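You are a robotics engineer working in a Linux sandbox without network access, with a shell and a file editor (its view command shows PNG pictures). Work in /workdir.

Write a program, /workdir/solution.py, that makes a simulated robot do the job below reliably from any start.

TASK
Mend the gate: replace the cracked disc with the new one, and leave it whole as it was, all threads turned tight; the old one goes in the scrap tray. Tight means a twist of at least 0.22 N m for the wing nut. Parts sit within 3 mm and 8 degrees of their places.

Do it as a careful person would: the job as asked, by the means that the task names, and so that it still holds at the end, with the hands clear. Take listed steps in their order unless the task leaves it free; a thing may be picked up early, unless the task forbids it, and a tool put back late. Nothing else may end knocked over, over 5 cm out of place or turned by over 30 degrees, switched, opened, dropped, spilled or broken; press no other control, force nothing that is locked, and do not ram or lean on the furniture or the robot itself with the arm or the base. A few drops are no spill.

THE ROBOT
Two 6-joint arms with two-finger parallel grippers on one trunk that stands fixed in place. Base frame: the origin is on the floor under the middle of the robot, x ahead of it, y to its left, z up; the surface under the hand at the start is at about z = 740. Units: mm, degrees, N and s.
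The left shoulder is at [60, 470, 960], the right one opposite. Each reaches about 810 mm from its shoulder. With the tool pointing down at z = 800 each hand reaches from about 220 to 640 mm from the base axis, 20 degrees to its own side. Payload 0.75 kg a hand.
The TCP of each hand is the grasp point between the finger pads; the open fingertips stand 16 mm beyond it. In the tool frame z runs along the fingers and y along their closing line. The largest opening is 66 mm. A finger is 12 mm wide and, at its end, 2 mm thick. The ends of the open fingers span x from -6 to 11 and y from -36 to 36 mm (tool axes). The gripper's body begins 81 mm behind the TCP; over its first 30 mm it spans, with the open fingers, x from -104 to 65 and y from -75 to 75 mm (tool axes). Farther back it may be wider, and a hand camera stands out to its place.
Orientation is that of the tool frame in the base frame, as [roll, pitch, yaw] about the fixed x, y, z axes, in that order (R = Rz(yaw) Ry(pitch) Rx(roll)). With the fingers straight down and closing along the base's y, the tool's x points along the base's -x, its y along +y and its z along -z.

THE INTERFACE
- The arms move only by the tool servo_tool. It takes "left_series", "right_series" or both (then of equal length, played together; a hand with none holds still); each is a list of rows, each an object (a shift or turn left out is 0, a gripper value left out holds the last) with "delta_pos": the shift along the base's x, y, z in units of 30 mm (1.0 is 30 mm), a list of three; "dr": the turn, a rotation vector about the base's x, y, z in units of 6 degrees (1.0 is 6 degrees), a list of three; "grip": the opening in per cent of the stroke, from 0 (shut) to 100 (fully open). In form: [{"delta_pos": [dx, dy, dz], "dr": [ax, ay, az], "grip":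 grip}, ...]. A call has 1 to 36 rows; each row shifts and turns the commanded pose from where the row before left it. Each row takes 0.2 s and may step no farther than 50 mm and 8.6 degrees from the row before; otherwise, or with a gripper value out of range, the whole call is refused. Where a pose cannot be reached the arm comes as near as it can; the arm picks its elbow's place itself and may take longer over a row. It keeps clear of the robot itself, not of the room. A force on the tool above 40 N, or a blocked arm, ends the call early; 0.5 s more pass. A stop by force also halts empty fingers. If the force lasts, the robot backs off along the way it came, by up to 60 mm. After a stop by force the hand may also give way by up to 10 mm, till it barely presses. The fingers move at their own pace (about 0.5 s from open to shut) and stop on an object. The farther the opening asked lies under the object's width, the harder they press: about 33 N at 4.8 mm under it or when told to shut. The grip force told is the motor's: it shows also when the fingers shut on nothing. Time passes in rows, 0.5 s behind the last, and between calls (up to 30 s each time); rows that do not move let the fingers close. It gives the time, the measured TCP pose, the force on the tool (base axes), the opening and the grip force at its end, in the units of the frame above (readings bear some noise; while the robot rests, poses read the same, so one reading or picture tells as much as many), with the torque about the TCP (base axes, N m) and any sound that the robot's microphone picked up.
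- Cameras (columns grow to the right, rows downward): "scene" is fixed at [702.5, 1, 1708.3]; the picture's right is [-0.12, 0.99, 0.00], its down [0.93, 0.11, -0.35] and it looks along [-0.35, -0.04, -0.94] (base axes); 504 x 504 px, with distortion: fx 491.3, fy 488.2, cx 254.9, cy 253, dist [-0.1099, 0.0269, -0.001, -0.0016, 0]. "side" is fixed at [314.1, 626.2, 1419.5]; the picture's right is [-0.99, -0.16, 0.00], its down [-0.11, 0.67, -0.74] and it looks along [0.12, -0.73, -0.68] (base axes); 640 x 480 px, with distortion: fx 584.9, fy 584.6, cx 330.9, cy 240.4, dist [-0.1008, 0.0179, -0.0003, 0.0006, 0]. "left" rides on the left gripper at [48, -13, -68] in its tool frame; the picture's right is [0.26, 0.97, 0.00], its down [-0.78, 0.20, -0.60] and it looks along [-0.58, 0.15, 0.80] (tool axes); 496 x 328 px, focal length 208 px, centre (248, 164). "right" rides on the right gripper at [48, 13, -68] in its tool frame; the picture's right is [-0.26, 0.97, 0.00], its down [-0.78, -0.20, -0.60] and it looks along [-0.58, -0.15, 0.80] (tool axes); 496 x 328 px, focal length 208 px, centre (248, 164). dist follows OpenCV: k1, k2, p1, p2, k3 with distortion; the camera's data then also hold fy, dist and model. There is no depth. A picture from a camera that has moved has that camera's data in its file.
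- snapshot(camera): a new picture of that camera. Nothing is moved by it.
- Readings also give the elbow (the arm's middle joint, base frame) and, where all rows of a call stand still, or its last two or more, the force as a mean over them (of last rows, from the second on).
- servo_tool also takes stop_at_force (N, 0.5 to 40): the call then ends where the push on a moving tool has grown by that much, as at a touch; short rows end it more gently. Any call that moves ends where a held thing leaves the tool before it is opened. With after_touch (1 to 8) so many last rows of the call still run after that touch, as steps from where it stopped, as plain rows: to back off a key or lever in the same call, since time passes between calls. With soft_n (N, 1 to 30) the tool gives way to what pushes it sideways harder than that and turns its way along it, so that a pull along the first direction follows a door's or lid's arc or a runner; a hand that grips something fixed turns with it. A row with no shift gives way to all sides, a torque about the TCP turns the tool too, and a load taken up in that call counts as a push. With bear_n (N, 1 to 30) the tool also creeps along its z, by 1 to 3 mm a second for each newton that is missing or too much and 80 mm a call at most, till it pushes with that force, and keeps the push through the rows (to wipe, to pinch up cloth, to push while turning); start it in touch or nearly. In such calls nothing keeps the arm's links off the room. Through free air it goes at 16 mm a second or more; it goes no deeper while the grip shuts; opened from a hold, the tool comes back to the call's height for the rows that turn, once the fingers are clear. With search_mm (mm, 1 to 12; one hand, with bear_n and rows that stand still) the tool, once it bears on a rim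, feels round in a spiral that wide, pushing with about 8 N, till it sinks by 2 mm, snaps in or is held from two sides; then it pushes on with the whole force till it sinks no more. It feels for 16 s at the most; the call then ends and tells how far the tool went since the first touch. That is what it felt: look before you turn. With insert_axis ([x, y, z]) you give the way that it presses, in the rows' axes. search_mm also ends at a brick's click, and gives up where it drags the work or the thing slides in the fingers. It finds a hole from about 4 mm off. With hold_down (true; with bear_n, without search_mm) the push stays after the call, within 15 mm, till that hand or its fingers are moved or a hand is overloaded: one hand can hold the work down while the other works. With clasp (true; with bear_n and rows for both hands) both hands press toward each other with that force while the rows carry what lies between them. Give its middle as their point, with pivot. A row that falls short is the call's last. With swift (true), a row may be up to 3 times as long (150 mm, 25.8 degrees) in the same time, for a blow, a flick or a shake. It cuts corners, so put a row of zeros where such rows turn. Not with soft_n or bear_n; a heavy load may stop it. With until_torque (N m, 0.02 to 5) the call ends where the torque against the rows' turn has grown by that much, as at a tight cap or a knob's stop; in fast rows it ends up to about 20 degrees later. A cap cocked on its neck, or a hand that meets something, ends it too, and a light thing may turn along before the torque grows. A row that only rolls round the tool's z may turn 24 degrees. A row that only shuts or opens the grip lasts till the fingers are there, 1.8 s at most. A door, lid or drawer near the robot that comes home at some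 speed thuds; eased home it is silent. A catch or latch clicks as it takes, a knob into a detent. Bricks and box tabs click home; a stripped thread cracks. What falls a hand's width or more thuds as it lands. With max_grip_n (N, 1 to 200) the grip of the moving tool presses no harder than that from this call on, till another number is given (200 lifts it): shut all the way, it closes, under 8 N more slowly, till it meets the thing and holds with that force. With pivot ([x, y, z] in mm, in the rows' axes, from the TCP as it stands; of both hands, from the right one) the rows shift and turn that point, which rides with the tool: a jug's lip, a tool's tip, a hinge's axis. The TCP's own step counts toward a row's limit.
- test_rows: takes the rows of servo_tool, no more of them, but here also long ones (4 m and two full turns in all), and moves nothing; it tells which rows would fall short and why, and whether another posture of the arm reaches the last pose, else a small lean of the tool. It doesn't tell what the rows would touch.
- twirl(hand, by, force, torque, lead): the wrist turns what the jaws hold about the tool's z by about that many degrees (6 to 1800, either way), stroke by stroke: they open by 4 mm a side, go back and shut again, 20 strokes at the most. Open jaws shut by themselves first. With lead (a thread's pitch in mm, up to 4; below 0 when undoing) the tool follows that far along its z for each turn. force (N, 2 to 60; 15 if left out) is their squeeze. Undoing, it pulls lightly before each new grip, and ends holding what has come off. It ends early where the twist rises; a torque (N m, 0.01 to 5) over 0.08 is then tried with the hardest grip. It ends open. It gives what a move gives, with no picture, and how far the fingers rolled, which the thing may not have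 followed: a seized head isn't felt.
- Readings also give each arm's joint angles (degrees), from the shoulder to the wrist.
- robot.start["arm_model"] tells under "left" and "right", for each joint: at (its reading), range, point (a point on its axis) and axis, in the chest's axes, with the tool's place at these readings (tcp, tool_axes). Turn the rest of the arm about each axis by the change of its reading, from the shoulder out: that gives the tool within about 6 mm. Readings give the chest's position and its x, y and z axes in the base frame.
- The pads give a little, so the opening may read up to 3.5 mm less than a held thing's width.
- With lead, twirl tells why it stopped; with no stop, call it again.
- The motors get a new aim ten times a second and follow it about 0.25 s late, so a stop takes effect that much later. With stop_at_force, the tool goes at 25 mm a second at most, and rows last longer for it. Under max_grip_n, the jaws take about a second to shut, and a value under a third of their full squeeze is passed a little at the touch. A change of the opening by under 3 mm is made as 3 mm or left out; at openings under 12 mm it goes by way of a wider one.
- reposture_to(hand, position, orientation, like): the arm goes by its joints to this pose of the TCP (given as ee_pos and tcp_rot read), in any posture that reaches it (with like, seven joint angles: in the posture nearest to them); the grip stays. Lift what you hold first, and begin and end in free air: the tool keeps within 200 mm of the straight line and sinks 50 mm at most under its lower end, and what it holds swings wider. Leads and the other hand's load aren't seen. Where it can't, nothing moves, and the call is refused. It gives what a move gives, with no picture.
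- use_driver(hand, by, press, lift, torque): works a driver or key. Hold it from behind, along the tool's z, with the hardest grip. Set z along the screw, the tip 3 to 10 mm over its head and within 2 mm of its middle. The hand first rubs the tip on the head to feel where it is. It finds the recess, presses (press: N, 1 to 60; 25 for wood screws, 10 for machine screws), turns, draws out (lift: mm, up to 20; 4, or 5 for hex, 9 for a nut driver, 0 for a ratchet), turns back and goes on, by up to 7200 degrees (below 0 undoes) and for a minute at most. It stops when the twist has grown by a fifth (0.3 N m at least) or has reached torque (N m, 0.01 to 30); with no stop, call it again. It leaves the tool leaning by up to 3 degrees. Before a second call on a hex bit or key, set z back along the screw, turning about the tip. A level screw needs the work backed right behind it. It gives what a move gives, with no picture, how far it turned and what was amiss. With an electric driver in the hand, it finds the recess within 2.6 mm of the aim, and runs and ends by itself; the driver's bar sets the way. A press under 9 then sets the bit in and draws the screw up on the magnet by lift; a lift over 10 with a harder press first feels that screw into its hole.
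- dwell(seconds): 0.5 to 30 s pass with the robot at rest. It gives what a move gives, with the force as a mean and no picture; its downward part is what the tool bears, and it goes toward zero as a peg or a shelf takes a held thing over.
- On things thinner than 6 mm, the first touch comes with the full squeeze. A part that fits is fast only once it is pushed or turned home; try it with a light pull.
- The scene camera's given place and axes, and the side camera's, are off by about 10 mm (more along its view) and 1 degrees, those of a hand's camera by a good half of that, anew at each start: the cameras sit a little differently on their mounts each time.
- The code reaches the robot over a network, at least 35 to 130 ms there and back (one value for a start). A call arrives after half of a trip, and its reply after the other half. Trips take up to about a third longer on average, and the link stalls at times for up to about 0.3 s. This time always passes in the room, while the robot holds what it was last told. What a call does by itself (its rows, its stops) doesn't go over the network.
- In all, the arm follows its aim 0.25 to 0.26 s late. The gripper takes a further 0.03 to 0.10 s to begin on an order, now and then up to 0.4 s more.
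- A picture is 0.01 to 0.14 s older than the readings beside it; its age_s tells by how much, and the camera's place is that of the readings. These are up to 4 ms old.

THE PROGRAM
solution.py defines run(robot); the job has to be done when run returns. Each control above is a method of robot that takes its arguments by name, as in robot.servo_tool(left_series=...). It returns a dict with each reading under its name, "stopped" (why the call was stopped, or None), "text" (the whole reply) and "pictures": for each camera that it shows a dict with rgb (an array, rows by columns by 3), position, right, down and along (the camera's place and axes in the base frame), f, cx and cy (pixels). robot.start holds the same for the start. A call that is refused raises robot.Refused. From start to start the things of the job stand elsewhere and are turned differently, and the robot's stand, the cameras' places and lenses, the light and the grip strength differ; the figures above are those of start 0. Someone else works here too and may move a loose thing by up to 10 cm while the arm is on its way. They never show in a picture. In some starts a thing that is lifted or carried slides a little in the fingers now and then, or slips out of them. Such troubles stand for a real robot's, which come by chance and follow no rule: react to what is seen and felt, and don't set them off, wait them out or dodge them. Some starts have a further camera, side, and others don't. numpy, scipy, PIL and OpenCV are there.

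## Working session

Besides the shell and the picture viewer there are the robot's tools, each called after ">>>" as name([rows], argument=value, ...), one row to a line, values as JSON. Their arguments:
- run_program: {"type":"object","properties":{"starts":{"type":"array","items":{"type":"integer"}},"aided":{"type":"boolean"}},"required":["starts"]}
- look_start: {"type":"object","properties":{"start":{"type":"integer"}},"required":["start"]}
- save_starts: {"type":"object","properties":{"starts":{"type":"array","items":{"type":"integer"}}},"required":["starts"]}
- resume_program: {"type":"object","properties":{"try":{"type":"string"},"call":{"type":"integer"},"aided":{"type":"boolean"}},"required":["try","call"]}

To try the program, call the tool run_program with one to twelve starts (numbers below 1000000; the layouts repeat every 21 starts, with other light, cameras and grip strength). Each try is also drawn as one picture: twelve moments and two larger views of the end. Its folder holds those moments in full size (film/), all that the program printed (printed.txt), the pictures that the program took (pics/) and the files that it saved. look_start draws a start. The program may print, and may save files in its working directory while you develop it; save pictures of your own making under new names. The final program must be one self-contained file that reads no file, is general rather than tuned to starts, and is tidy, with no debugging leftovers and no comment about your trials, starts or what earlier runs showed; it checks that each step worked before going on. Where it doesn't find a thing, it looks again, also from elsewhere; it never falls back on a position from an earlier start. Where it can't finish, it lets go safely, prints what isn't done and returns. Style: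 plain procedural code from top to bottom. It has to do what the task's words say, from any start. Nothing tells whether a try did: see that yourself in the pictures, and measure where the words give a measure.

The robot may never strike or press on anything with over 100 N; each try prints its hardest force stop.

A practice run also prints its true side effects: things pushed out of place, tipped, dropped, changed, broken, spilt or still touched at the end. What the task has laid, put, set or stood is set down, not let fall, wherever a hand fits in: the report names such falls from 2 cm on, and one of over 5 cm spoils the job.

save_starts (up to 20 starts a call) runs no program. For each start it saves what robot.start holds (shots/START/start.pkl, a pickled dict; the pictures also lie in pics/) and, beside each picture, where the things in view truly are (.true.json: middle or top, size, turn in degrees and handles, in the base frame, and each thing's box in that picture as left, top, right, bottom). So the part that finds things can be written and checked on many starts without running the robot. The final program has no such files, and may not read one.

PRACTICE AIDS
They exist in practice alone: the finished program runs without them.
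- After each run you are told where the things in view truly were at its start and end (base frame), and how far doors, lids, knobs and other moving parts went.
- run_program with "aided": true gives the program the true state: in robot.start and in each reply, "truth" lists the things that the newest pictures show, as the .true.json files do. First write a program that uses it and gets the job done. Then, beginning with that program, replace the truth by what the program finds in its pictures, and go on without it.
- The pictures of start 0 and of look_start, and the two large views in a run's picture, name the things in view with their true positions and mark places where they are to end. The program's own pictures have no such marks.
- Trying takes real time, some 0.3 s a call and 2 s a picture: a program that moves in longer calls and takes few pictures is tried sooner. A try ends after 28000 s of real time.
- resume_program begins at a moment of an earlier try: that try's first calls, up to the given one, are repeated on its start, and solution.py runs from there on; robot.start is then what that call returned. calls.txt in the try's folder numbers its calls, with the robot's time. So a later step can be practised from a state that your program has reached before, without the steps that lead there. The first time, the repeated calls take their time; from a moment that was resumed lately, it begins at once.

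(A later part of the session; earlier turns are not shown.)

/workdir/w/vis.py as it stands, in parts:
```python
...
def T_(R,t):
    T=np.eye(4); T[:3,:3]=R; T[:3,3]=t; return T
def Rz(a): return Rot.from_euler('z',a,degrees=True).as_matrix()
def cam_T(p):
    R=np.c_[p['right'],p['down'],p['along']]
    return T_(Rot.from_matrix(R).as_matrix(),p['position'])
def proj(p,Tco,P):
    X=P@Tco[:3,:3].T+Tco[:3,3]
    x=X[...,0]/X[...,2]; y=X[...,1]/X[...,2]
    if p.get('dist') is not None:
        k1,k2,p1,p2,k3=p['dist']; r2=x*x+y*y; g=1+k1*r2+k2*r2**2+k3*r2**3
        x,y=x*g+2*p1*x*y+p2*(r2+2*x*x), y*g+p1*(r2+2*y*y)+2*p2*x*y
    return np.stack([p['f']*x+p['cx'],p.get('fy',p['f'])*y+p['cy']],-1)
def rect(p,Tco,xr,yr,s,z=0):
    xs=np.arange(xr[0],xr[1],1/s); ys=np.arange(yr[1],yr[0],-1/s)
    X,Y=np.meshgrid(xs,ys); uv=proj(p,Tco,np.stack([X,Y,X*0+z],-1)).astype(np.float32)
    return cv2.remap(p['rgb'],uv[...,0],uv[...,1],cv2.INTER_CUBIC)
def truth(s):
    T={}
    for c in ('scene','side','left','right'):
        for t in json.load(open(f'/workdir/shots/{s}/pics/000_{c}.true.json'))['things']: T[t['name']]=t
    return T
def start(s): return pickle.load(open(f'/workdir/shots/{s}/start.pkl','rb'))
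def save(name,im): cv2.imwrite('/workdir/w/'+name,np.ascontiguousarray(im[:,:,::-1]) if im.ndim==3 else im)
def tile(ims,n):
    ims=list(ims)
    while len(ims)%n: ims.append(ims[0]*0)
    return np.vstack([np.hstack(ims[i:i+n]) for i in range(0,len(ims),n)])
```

View /workdir/w/m.png

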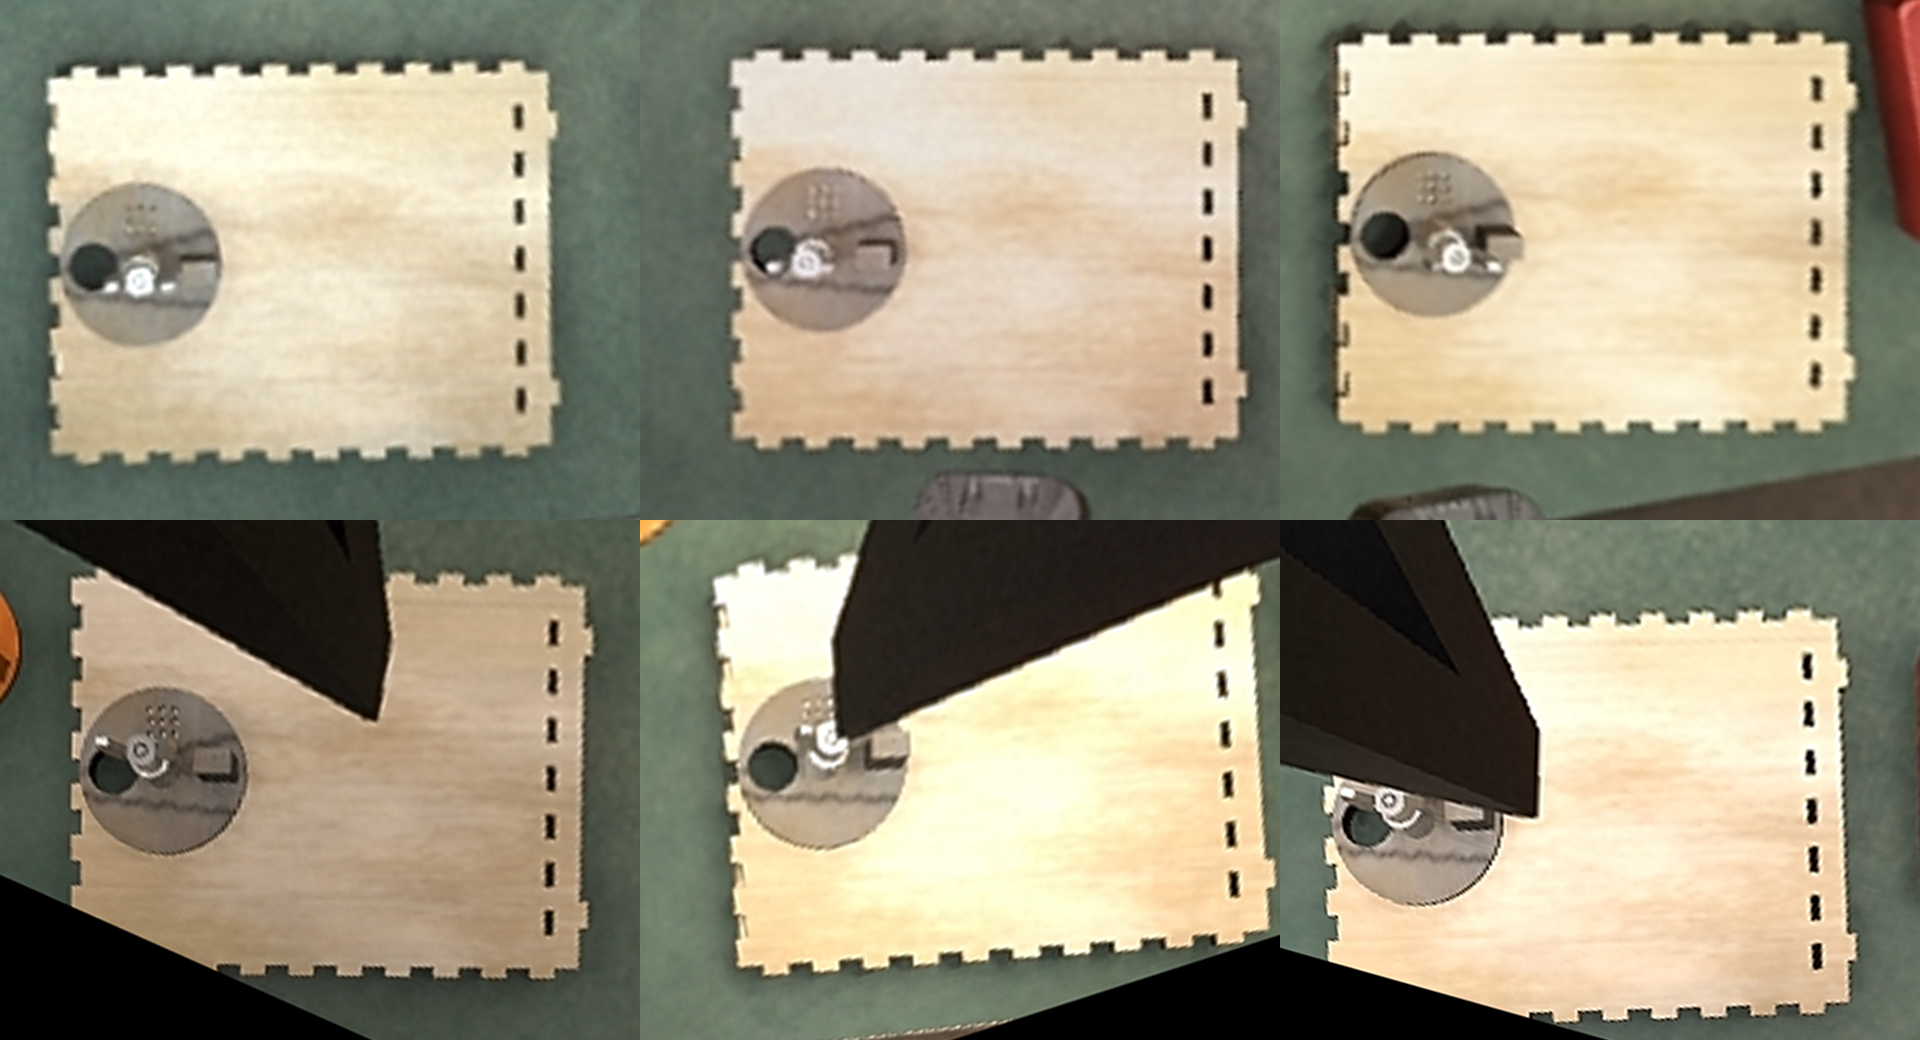

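```bash
cd /workdir; cat >> w/vis.py <<'E'

def poly_samples(V,step,margin=1.0,z=0,closed=True):
    V=np.array(V,float); P=[];N=[]
    for a,b in zip(V,np.roll(V,-1,0)) if closed else zip(V[:-1],V[1:]):
        L=np.linalg.norm(b-a); t=(b-a)/L
        k=max(1,int(round((L-2*margin)/step)))
        for u in margin+(L-2*margin)*(np.arange(k)+.5)/k:
            P.append([*(a+u*t),z]); N.append([t[1],-t[0],0])
    return np.array(P),np.array(N)
def circ(c,r,n,z=0,sign=1):
    a=np.arange(n)*2*np.pi/n; N=np.c_[np.cos(a),np.sin(a),0*a]
    return N*r+[c[0],c[1],z], N*sign
def panel_outline(x0=-46,L=250,W=200,d=4,tw=14,ty=70.6,td=4,g=0):
    V=[]; s=L/21; h=W/2
    for i in range(21):
        y=-h+(d if i%2 else 0); e=g if i%2==0 else -g
        V+=[(x0+i*s-(e if i else 0),y),(x0+(i+1)*s+(e if i<20 else 0),y)]
    for c in (-ty,ty): V+=[(x0+L,c-tw/2),(x0+L+td,c-tw/2),(x0+L+td,c+tw/2),(x0+L,c+tw/2)]
    V+=[(x,-y) for x,y in V[41::-1]]
    s=W/17
    for i in range(1,17,2): V+=[(x0,h-i*s-g),(x0+d,h-i*s-g),(x0+d,h-(i+1)*s+g),(x0,h-(i+1)*s+g)]
    return V
def step_T(x): return T_(Rot.from_rotvec(x[:3]).as_matrix(),x[3:6])
def measure(p,img,Tco,P,N,C,rng):
    """edge = brighter inside along channel weights C; returns uv, normal, offset, strength"""
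    uv=proj(p,Tco,P); tang=np.cross([0,0,1.],N)
    t=proj(p,Tco,P+.1*tang)-uv; n=np.c_[t[:,1],-t[:,0]]; n/=np.linalg.norm(n,axis=1)[:,None]+1e-9
    n*=np.sign(((proj(p,Tco,P+.1*N)-uv)*n).sum(1))[:,None]
    s=np.arange(-rng-1,rng+1.01,.5)
    g=(uv[:,None]+s[None,:,None]*n[:,None]).astype(np.float32)
    prof=(cv2.remap(img,g[...,0],g[...,1],cv2.INTER_LINEAR,borderMode=cv2.BORDER_REPLICATE)*C[:,None]).sum(-1)
    d=prof[:,:-2]-prof[:,2:]
    k=1+np.argmax(d[:,1:-1],1); i=np.arange(len(P))
    a,b,c=d[i,k-1],d[i,k],d[i,k+1]
    off=s[k+1]+.5*np.clip(.5*(a-c)/np.minimum(a-2*b+c,-1e-6),-1,1)
    H,W=img.shape[:2]
    z=(P@Tco[2,:3]+Tco[2,3])
    ok=(uv[:,0]>2)&(uv[:,0]<W-3)&(uv[:,1]>2)&(uv[:,1]<H-3)&(b>=a)&(b>=c)&(z>10)
    return uv,n,off,b*ok
def fit(p,Tco,P,N,C,ranges=(6,4,3,2,2,2),mask=None,thr=6):
    img=cv2.GaussianBlur(p['rgb'].astype(np.float32),(0,0),.6)
    bias=0
    for rng in ranges:
        uv,n,off,b=measure(p,img,Tco,P,N,C,rng)
        ok=b>thr
        if mask is not None:
            ij=np.clip(np.round(uv).astype(int),0,[img.shape[1]-1,img.shape[0]-1]); ok&=~mask[ij[:,1],ij[:,0]]
        J=np.stack([((proj(p,Tco@step_T(np.eye(6)[k]*1e-4),P)-uv)*n).sum(1)/1e-4 for k in range(6)]+[np.ones(len(P))],1)
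        x=np.zeros(7); x[6]=bias
        for it in range(6):
            r=off-J@x; w=ok/(1+(r/(rng*.2 if it>1 else rng))**2)**2
            x=np.linalg.solve(J.T@(J*w[:,None])+np.diag([100,100,100,.01,.01,.01,1]),J.T@(w*off))
        Tco=Tco@step_T(x); bias=x[6]
    r=off-J@x
    return Tco,dict(r=r,w=w,ok=ok,bias=bias,uv=uv,n=n,off=off,inl=(ok&(abs(r)<.6)),J=J)
def finger_mask(p):
    g=cv2.GaussianBlur(p['rgb'],(0,0),1).max(2)
    m=cv2.morphologyEx((g<38).astype(np.uint8),cv2.MORPH_OPEN,np.ones((9,9)))
    return cv2.dilate(m,np.ones((9,9)))>0
def coarse(p,Tco,P,N,C,mask,sig,seed=0):
    rs=np.random.default_rng(seed)
    img=p['rgb'].astype(np.float32)
    H,W=img.shape[:2]
    best=None
    Tcs=np.array([Tco])
    for blur,sc,n in ((5,1,6000),(3,.4,4000),(2,.15,3000),(1.2,.06,2000)):
        f=cv2.GaussianBlur(img[...,0],(0,0),blur)
        gx=cv2.Sobel(f,-1,1,0)*blur/8; gy=cv2.Sobel(f,-1,0,1)*blur/8
        uv,nn,_,_=measure(p,img,Tcs[0],P,N,C,2)
        x=rs.normal(size=(n,6))*sig*sc; x[:len(Tcs)]=0
        D=np.tile(np.eye(4),(n,1,1)); D[:,:3,:3]=Rot.from_rotvec(x[:,:3]).as_matrix(); D[:,:3,3]=x[:,3:]
        Ts=D@Tcs[np.arange(n)%len(Tcs)]
        X=P@Ts[:,:3,:3].transpose(0,2,1)+Ts[:,None,:3,3]
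        u=(p['f']*X[...,0]/X[...,2]+p['cx']); v=(p['f']*X[...,1]/X[...,2]+p['cy'])
        ok=(u>0)&(u<W-1)&(v>0)&(v<H-1)&(X[...,2]>10)
        u=np.clip(u+.5,0,W-1).astype(int); v=np.clip(v+.5,0,H-1).astype(int)
        s=-(gx[v,u]*nn[:,0]+gy[v,u]*nn[:,1])*np.sign(C.sum(1))
        s=(np.tanh(s/15)*ok*~mask[v,u]).sum(1)
        Tcs=Ts[np.argsort(-s)[:20]]
    return Tcs[0]
def draw(p,uv,good,k=2):
    im=cv2.resize(p['rgb'],None,fx=k,fy=k,interpolation=cv2.INTER_CUBIC)
    for a,g in zip(uv,good):
        if abs(a).max()<2000: cv2.circle(im,(int((a[0]+.5)*k),int((a[1]+.5)*k)),1,(0,255,0) if g else (255,0,0),-1)
    return im
def panel_model(x0=-46,L=250,W=200,d=4,tw=14,ty=70.6,td=4,g=0,sx=188,sw=4,sl=11.8,sp=23.53,R=41,hx=-25,hr=12,zd=3,disc=True):
    G=[poly_samples(panel_outline(x0,L,W,d,tw,ty,td,g),3.3)+([1,0,0],0)]
    for k in range(-3,4):
        G.append(poly_samples([(sx-sw/2,k*sp-sl/2),(sx-sw/2,k*sp+sl/2),(sx+sw/2,k*sp+sl/2),(sx+sw/2,k*sp-sl/2)],3.3)+([1,0,0],1))
    if disc:
        G.append(circ((0,0),R,80,zd,-1)+([1,0,0],2))
        G.append(circ((hx,0),hr,30,zd,-1)+([1,0,0],3))
    return np.vstack([g[0] for g in G]),np.vstack([g[1] for g in G]),np.vstack([np.tile(g[2],(len(g[0]),1)) for g in G]).astype(np.float32),np.concatenate([[g[3]]*len(g[0]) for g in G])
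def pose_T(r,h): return T_(Rot.from_euler('xyz',r[h+'_tcp_rot'],degrees=True).as_matrix(),r[h+'_ee_pos'])
def show(T): return '%s %s'%(T[:3,3],Rot.from_matrix(T[:3,:3]).as_rotvec(degrees=True))
E
cat > w/a3.py <<'E'
import sys; sys.path.insert(0,'/workdir/w'); from vis import *
L=pickle.load(open('runs/003_start0/log.pkl','rb'))
P,N,C,G=panel_model()
Two=T_(Rz(-95),[434,48,757]); out=[]; res=[]
for i,(tag,r) in enumerate(L):
    if tag!='snap': continue
    p=r['pictures']['left']; T0=np.linalg.inv(cam_T(p))@Two; m=finger_mask(p)
    T=coarse(p,T0,P[::2],N[::2],C[::2],m,np.array([.03]*3+[5]*3))
    T,f=fit(p,T,P,N,C,mask=m)
    Twc=Two@np.linalg.inv(T)
    print(f['inl'].sum(),f['ok'].sum(),'%.2f %.2f'%(f['bias'],np.median(abs(f['r'][f['ok']]))),Twc[:3,3]-p['position'],Rot.from_matrix(Twc[:3,:3]@cam_T(p)[:3,:3].T).as_rotvec(degrees=True),L[i-1][1]['left_tcp_rot'])
    out.append(draw(p,f['uv'],f['inl'])); res.append((p,T,L[i-1][1]))
save('m.png',tile([out[i] for i in (0,2,5,6,8,9)],2))
pickle.dump(res,open('w/res3.pkl','wb'))
E
time python3 w/a3.py
```

```text
94 144 0.15 0.23 [  1.45 -12.06  -6.53] [ 1.63 -3.89  4.1 ] [-180.0, -0.1, 179.8]
86 117 -0.13 0.17 [  3.81 -11.24  -4.73] [ 1.78 -3.17  2.69] [-179.6, 0.2, 179.8]
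86 107 -0.25 0.16 [ 5.57 -9.73 -3.64] [ 1.7  -2.21  0.64] [-179.6, 0.2, 179.8]
71 90 -0.44 0.23 [ 4.9   0.02 -2.27] [-0.8  -1.9  -3.69] [-179.6, 0.2, 179.8]
73 89 -0.30 0.20 [ 4.48 -9.74 -3.92] [ 1.16 -2.74  2.67] [-179.7, 0.1, 179.8]
174 209 -0.33 0.19 [ -7.56 -11.59  -1.04] [ 1.76 -1.86 -1.72] [-178.4, 0.0, 90.0]
92 117 -0.62 0.26 [-6.46 -2.95 -0.38] [ 3.53  0.   -1.22] [-178.3, 1.8, 0.4]
99 118 -0.57 0.25 [ 0.84 -5.4  -2.53] [-0.56 -1.42 -3.72] [-179.2, -2.2, 134.5]
86 109 -1.42 0.16 [ 5.79 -3.29 -2.49] [ 2.27 -2.43 -0.06] [178.2, 1.0, -135.4]
76 102 -0.59 0.19 [ 6.35  3.72 -2.64] [ 2.78 -1.81  4.66] [179.4, 2.5, -90.5]
79 98 -0.43 0.22 [  4.74 -10.99  -4.09] [ 1.52 -2.53  2.89] [178.6, -1.0, 180.0]
real	0m2.562s
user	0m2.482s
sys	0m0.266s
```

View /workdir/w/m.png

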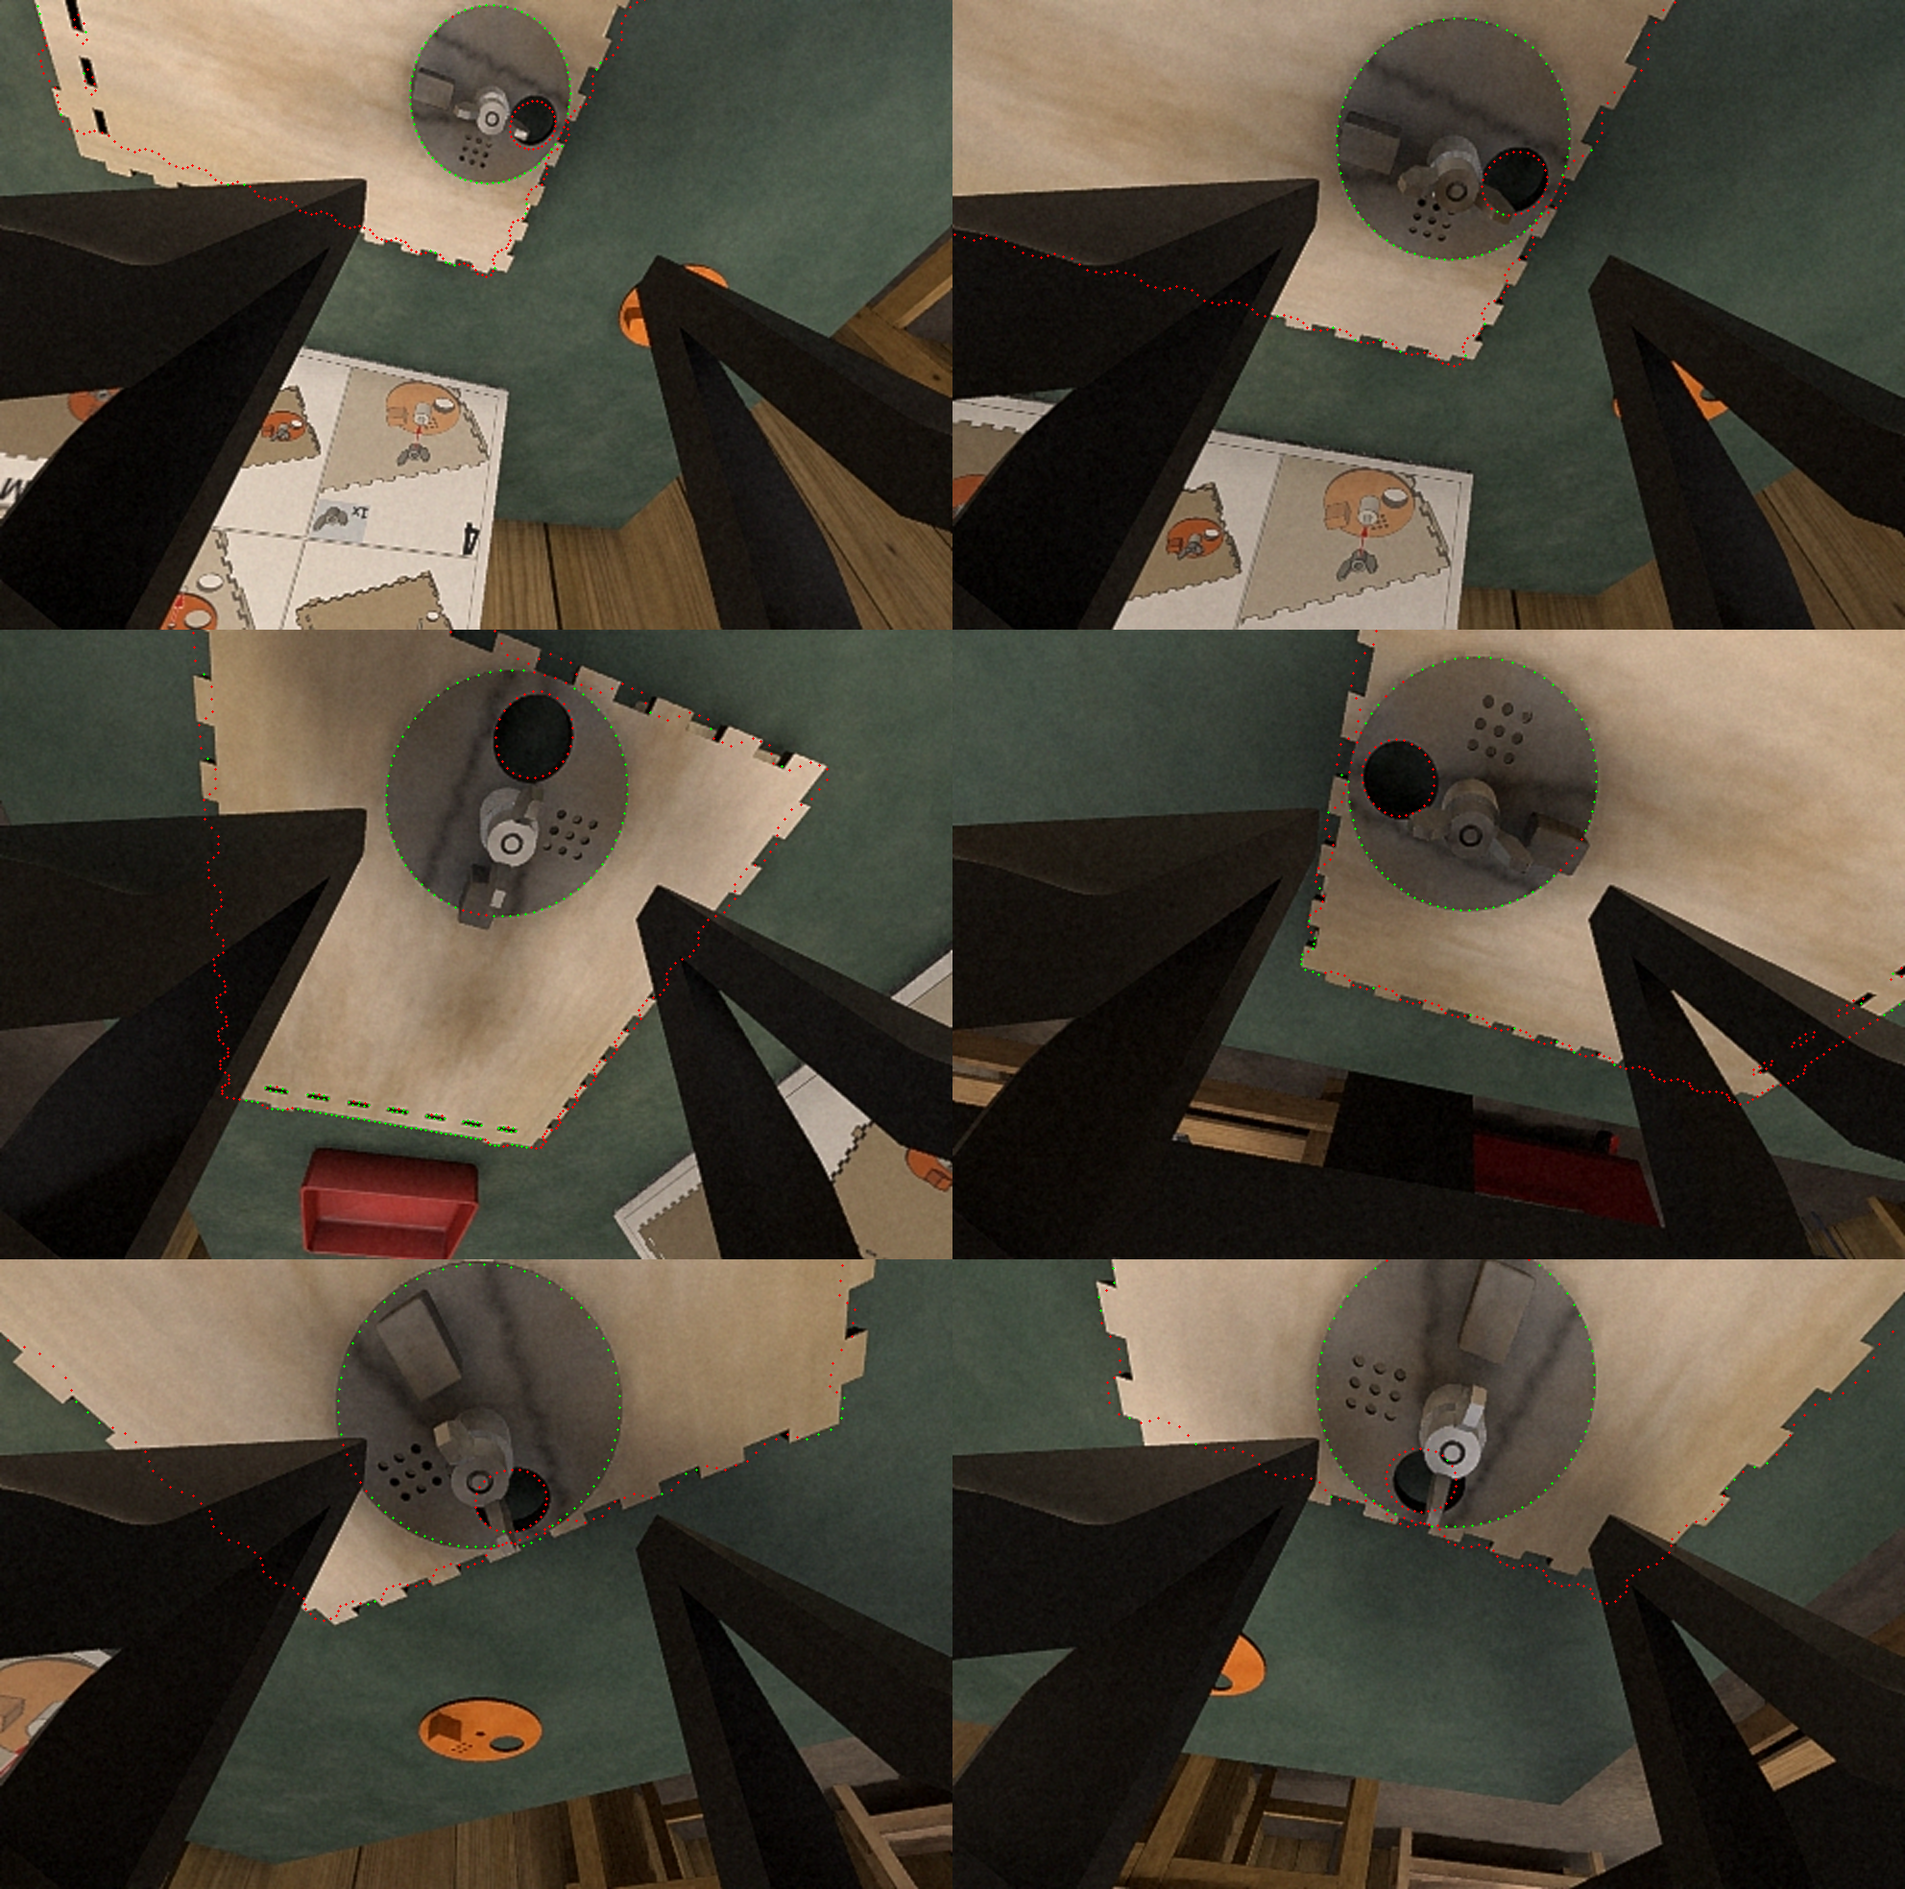

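```bash
cd /workdir; cat > w/a4.py <<'E'
import sys; sys.path.insert(0,'/workdir/w'); from vis import *
P,N,C,G=panel_model(d=5,td=4)
acc=[];res=[]
for s in range(40):
  for c in ('scene','side'):
    d=start(s); t=truth(s)['cracked disc']; p=d['pictures'].get(c)
    if p is None: continue
    Two=T_(Rz(t['yaw']),t['centre'][:2]+[757]); T0=np.linalg.inv(cam_T(p))@Two
    im=rect(p,T0,(-100,260),(-150,150),1)[...,0].astype(np.float32)
    tp=np.zeros((220,274),np.float32); tp[12:208,12:260]=1; cv2.circle(tp,(56,110),41,.3,-1)
    m=cv2.matchTemplate(im,tp,cv2.TM_CCOEFF_NORMED); _,sc,_,(x,y)=cv2.minMaxLoc(m)
    T=T0@T_(np.eye(3),[x+56-100,150-y-110,0])
    T,f=fit(p,T,P,N,C,ranges=(3,3,2,2,1.5,1.5,1.5))
    if f['inl'].mean()>.6:
        acc.append(rect(p,T,(-60,220),(-115,115),6)); res.append((p,T))
        print(s,c,f['inl'].mean().round(2),f['bias'].round(2))
im=np.median(acc,0).astype(np.uint8)
V=np.array(panel_outline(d=5)); cv2.polylines(im,[np.round(np.c_[(V[:,0]+60)*6,(115-V[:,1])*6]).astype(np.int32)],True,(255,0,0))
save('m.png',im); pickle.dump(res,open('w/res4.pkl','wb'))
E
python3 w/a4.py | wc -l
```

```text
1
```

View /workdir/w/m.png

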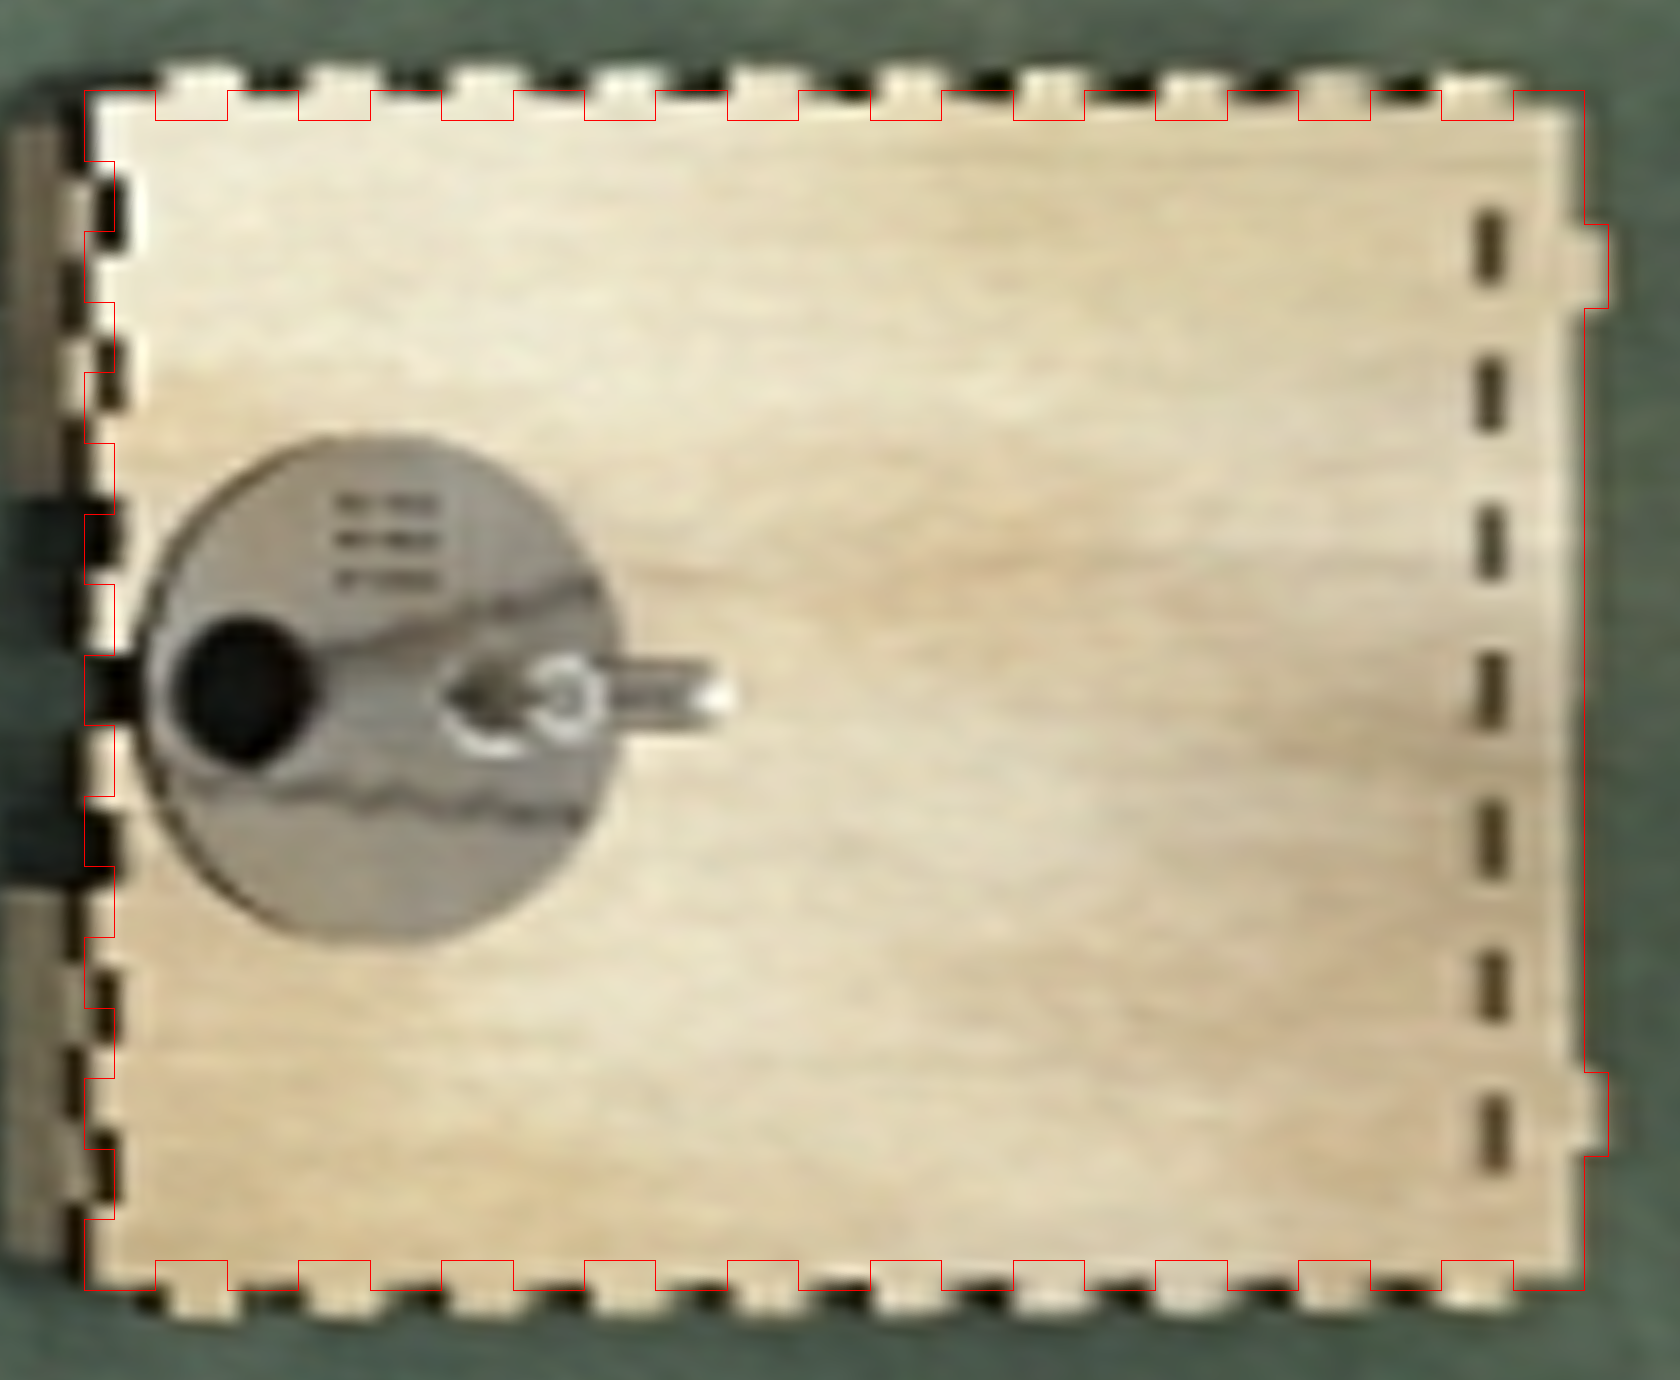

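```bash
cd /workdir; cat >> w/vis.py <<'E'

PP=dict(x0=-46,L=249,W=200,d=5,d2=5,tw=14,ty=70.6,td=5,g=0,g2=0,sx=188,sw=4.5,sl=11.8,sp=23.7,R=41,hx=-25,hr=12,zd=3,lx=0,ls=11.86,ss=12.67)
def panel_outline(x0,L,W,d,d2,tw,ty,td,g,g2,lx,ls,ss,**k):
    h=W/2; V=[(x0,-h+d)]; mid=x0+L/2+lx
    for i in range(10):
        c=mid+(2*i-9)*ls; a,b=c-ls/2-g,c+ls/2+g
        V+=[(a,-h+d),(a,-h),(b,-h),(b,-h+d)]
    V+=[(x0+L,-h+d)]; side=list(V)
    for c in (-ty,ty): V+=[(x0+L,c-tw/2),(x0+L+td,c-tw/2),(x0+L+td,c+tw/2),(x0+L,c+tw/2)]
    V+=[(x,-y) for x,y in side[::-1]]
    for i in range(3,-4,-1):
        c=2*i*ss; a,b=c+ss/2-g2,c-ss/2+g2
        V+=[(x0,a),(x0+d2,a),(x0+d2,b),(x0,b)]
    return V
def polyk(V,ks,z=0):
    V=np.array(V,float); P=[];N=[]
    for a,b,k in zip(V,np.roll(V,-1,0),ks):
        L=np.linalg.norm(b-a); t=(b-a)/L
        for u in 1+(L-2)*(np.arange(k)+.5)/k:
            P.append([*(a+u*t),z]); N.append([t[1],-t[0],0])
    return np.array(P),np.array(N)
_V=np.array(panel_outline(**PP)); KS=np.maximum(1,np.round((np.linalg.norm(_V-np.roll(_V,-1,0),axis=1)-2)/3.3)).astype(int)
def panel_model(disc=True,**kw):
    q=dict(PP); q.update(kw); globals().update({'_'+k:v for k,v in q.items()})
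    G=[polyk(panel_outline(**q),KS)+([1,0,0],0)]
    for k in range(-3,4):
        G.append(polyk([(_sx-_sw/2,k*_sp-_sl/2),(_sx-_sw/2,k*_sp+_sl/2),(_sx+_sw/2,k*_sp+_sl/2),(_sx+_sw/2,k*_sp-_sl/2)],[3,1,3,1])+([1,0,0],1))
    if disc:
        G.append(circ((0,0),_R,80,_zd,-1)+([1,0,0],2))
        G.append(circ((_hx,0),_hr,30,_zd,-1)+([1,0,0],3))
    return np.vstack([g[0] for g in G]),np.vstack([g[1] for g in G]),np.vstack([np.tile(g[2],(len(g[0]),1)) for g in G]).astype(np.float32),np.concatenate([[g[3]]*len(g[0]) for g in G])
def finger_mask(p):
    g=cv2.GaussianBlur(p['rgb'],(0,0),1).astype(int)
    m=cv2.morphologyEx(((g.max(2)<45)&(g[...,1]-g[...,0]<5)).astype(np.uint8),cv2.MORPH_OPEN,np.ones((7,7)))
    n,lab=cv2.connectedComponents(m)
    m=np.isin(lab,[k for k in set(lab[-1]) if k]).astype(np.uint8)
    return cv2.dilate(m,np.ones((7,7)))>0
E
sed -i 's/panel_model(d=5,td=4)/panel_model()/; s/panel_outline(d=5)/panel_outline(**PP)/' w/a4.py; python3 w/a4.py | wc -l; cp w/m.png w/m2.png; python3 w/a3.py
```

```text
70
188 245 0.23 0.22 [  0.26 -13.08  -7.87] [ 2.7  -3.83 -0.6 ] [-180.0, -0.1, 179.8]
158 196 0.25 0.22 [  1.39 -11.17  -7.03] [ 2.69 -3.58 -1.31] [-179.6, 0.2, 179.8]
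152 186 0.18 0.17 [ 2.48 -7.08 -5.75] [ 1.45 -3.18 -1.83] [-179.6, 0.2, 179.8]
122 143 0.19 0.25 [ 4.89 -9.08 -4.88] [ 1.98 -2.33 -1.03] [-179.6, 0.2, 179.8]
113 139 0.16 0.20 [ 2.32 -6.69 -5.52] [ 1.33 -3.11 -1.87] [-179.7, 0.1, 179.8]
255 324 0.03 0.30 [ -7.74 -11.05  -2.41] [ 1.47 -1.94 -1.55] [-178.4, 0.0, 90.0]
154 205 0.21 0.23 [-8.33 -1.95 -1.59] [ 2.82 -0.74 -2.37] [-178.3, 1.8, 0.4]
164 205 0.14 0.22 [ -2.39 -11.52  -5.03] [ 1.36 -2.68 -1.24] [-179.2, -2.2, 134.5]
153 174 0.18 0.15 [ 3.58 -1.85 -5.56] [ 2.26 -2.98 -2.08] [178.2, 1.0, -135.4]
142 160 0.13 0.14 [ 0.54  2.14 -4.18] [ 2.82 -2.35 -1.89] [179.4, 2.5, -90.5]
149 177 0.14 0.17 [ 2.27 -6.5  -5.7 ] [ 1.3  -3.11 -1.97] [178.6, -1.0, 180.0]
```

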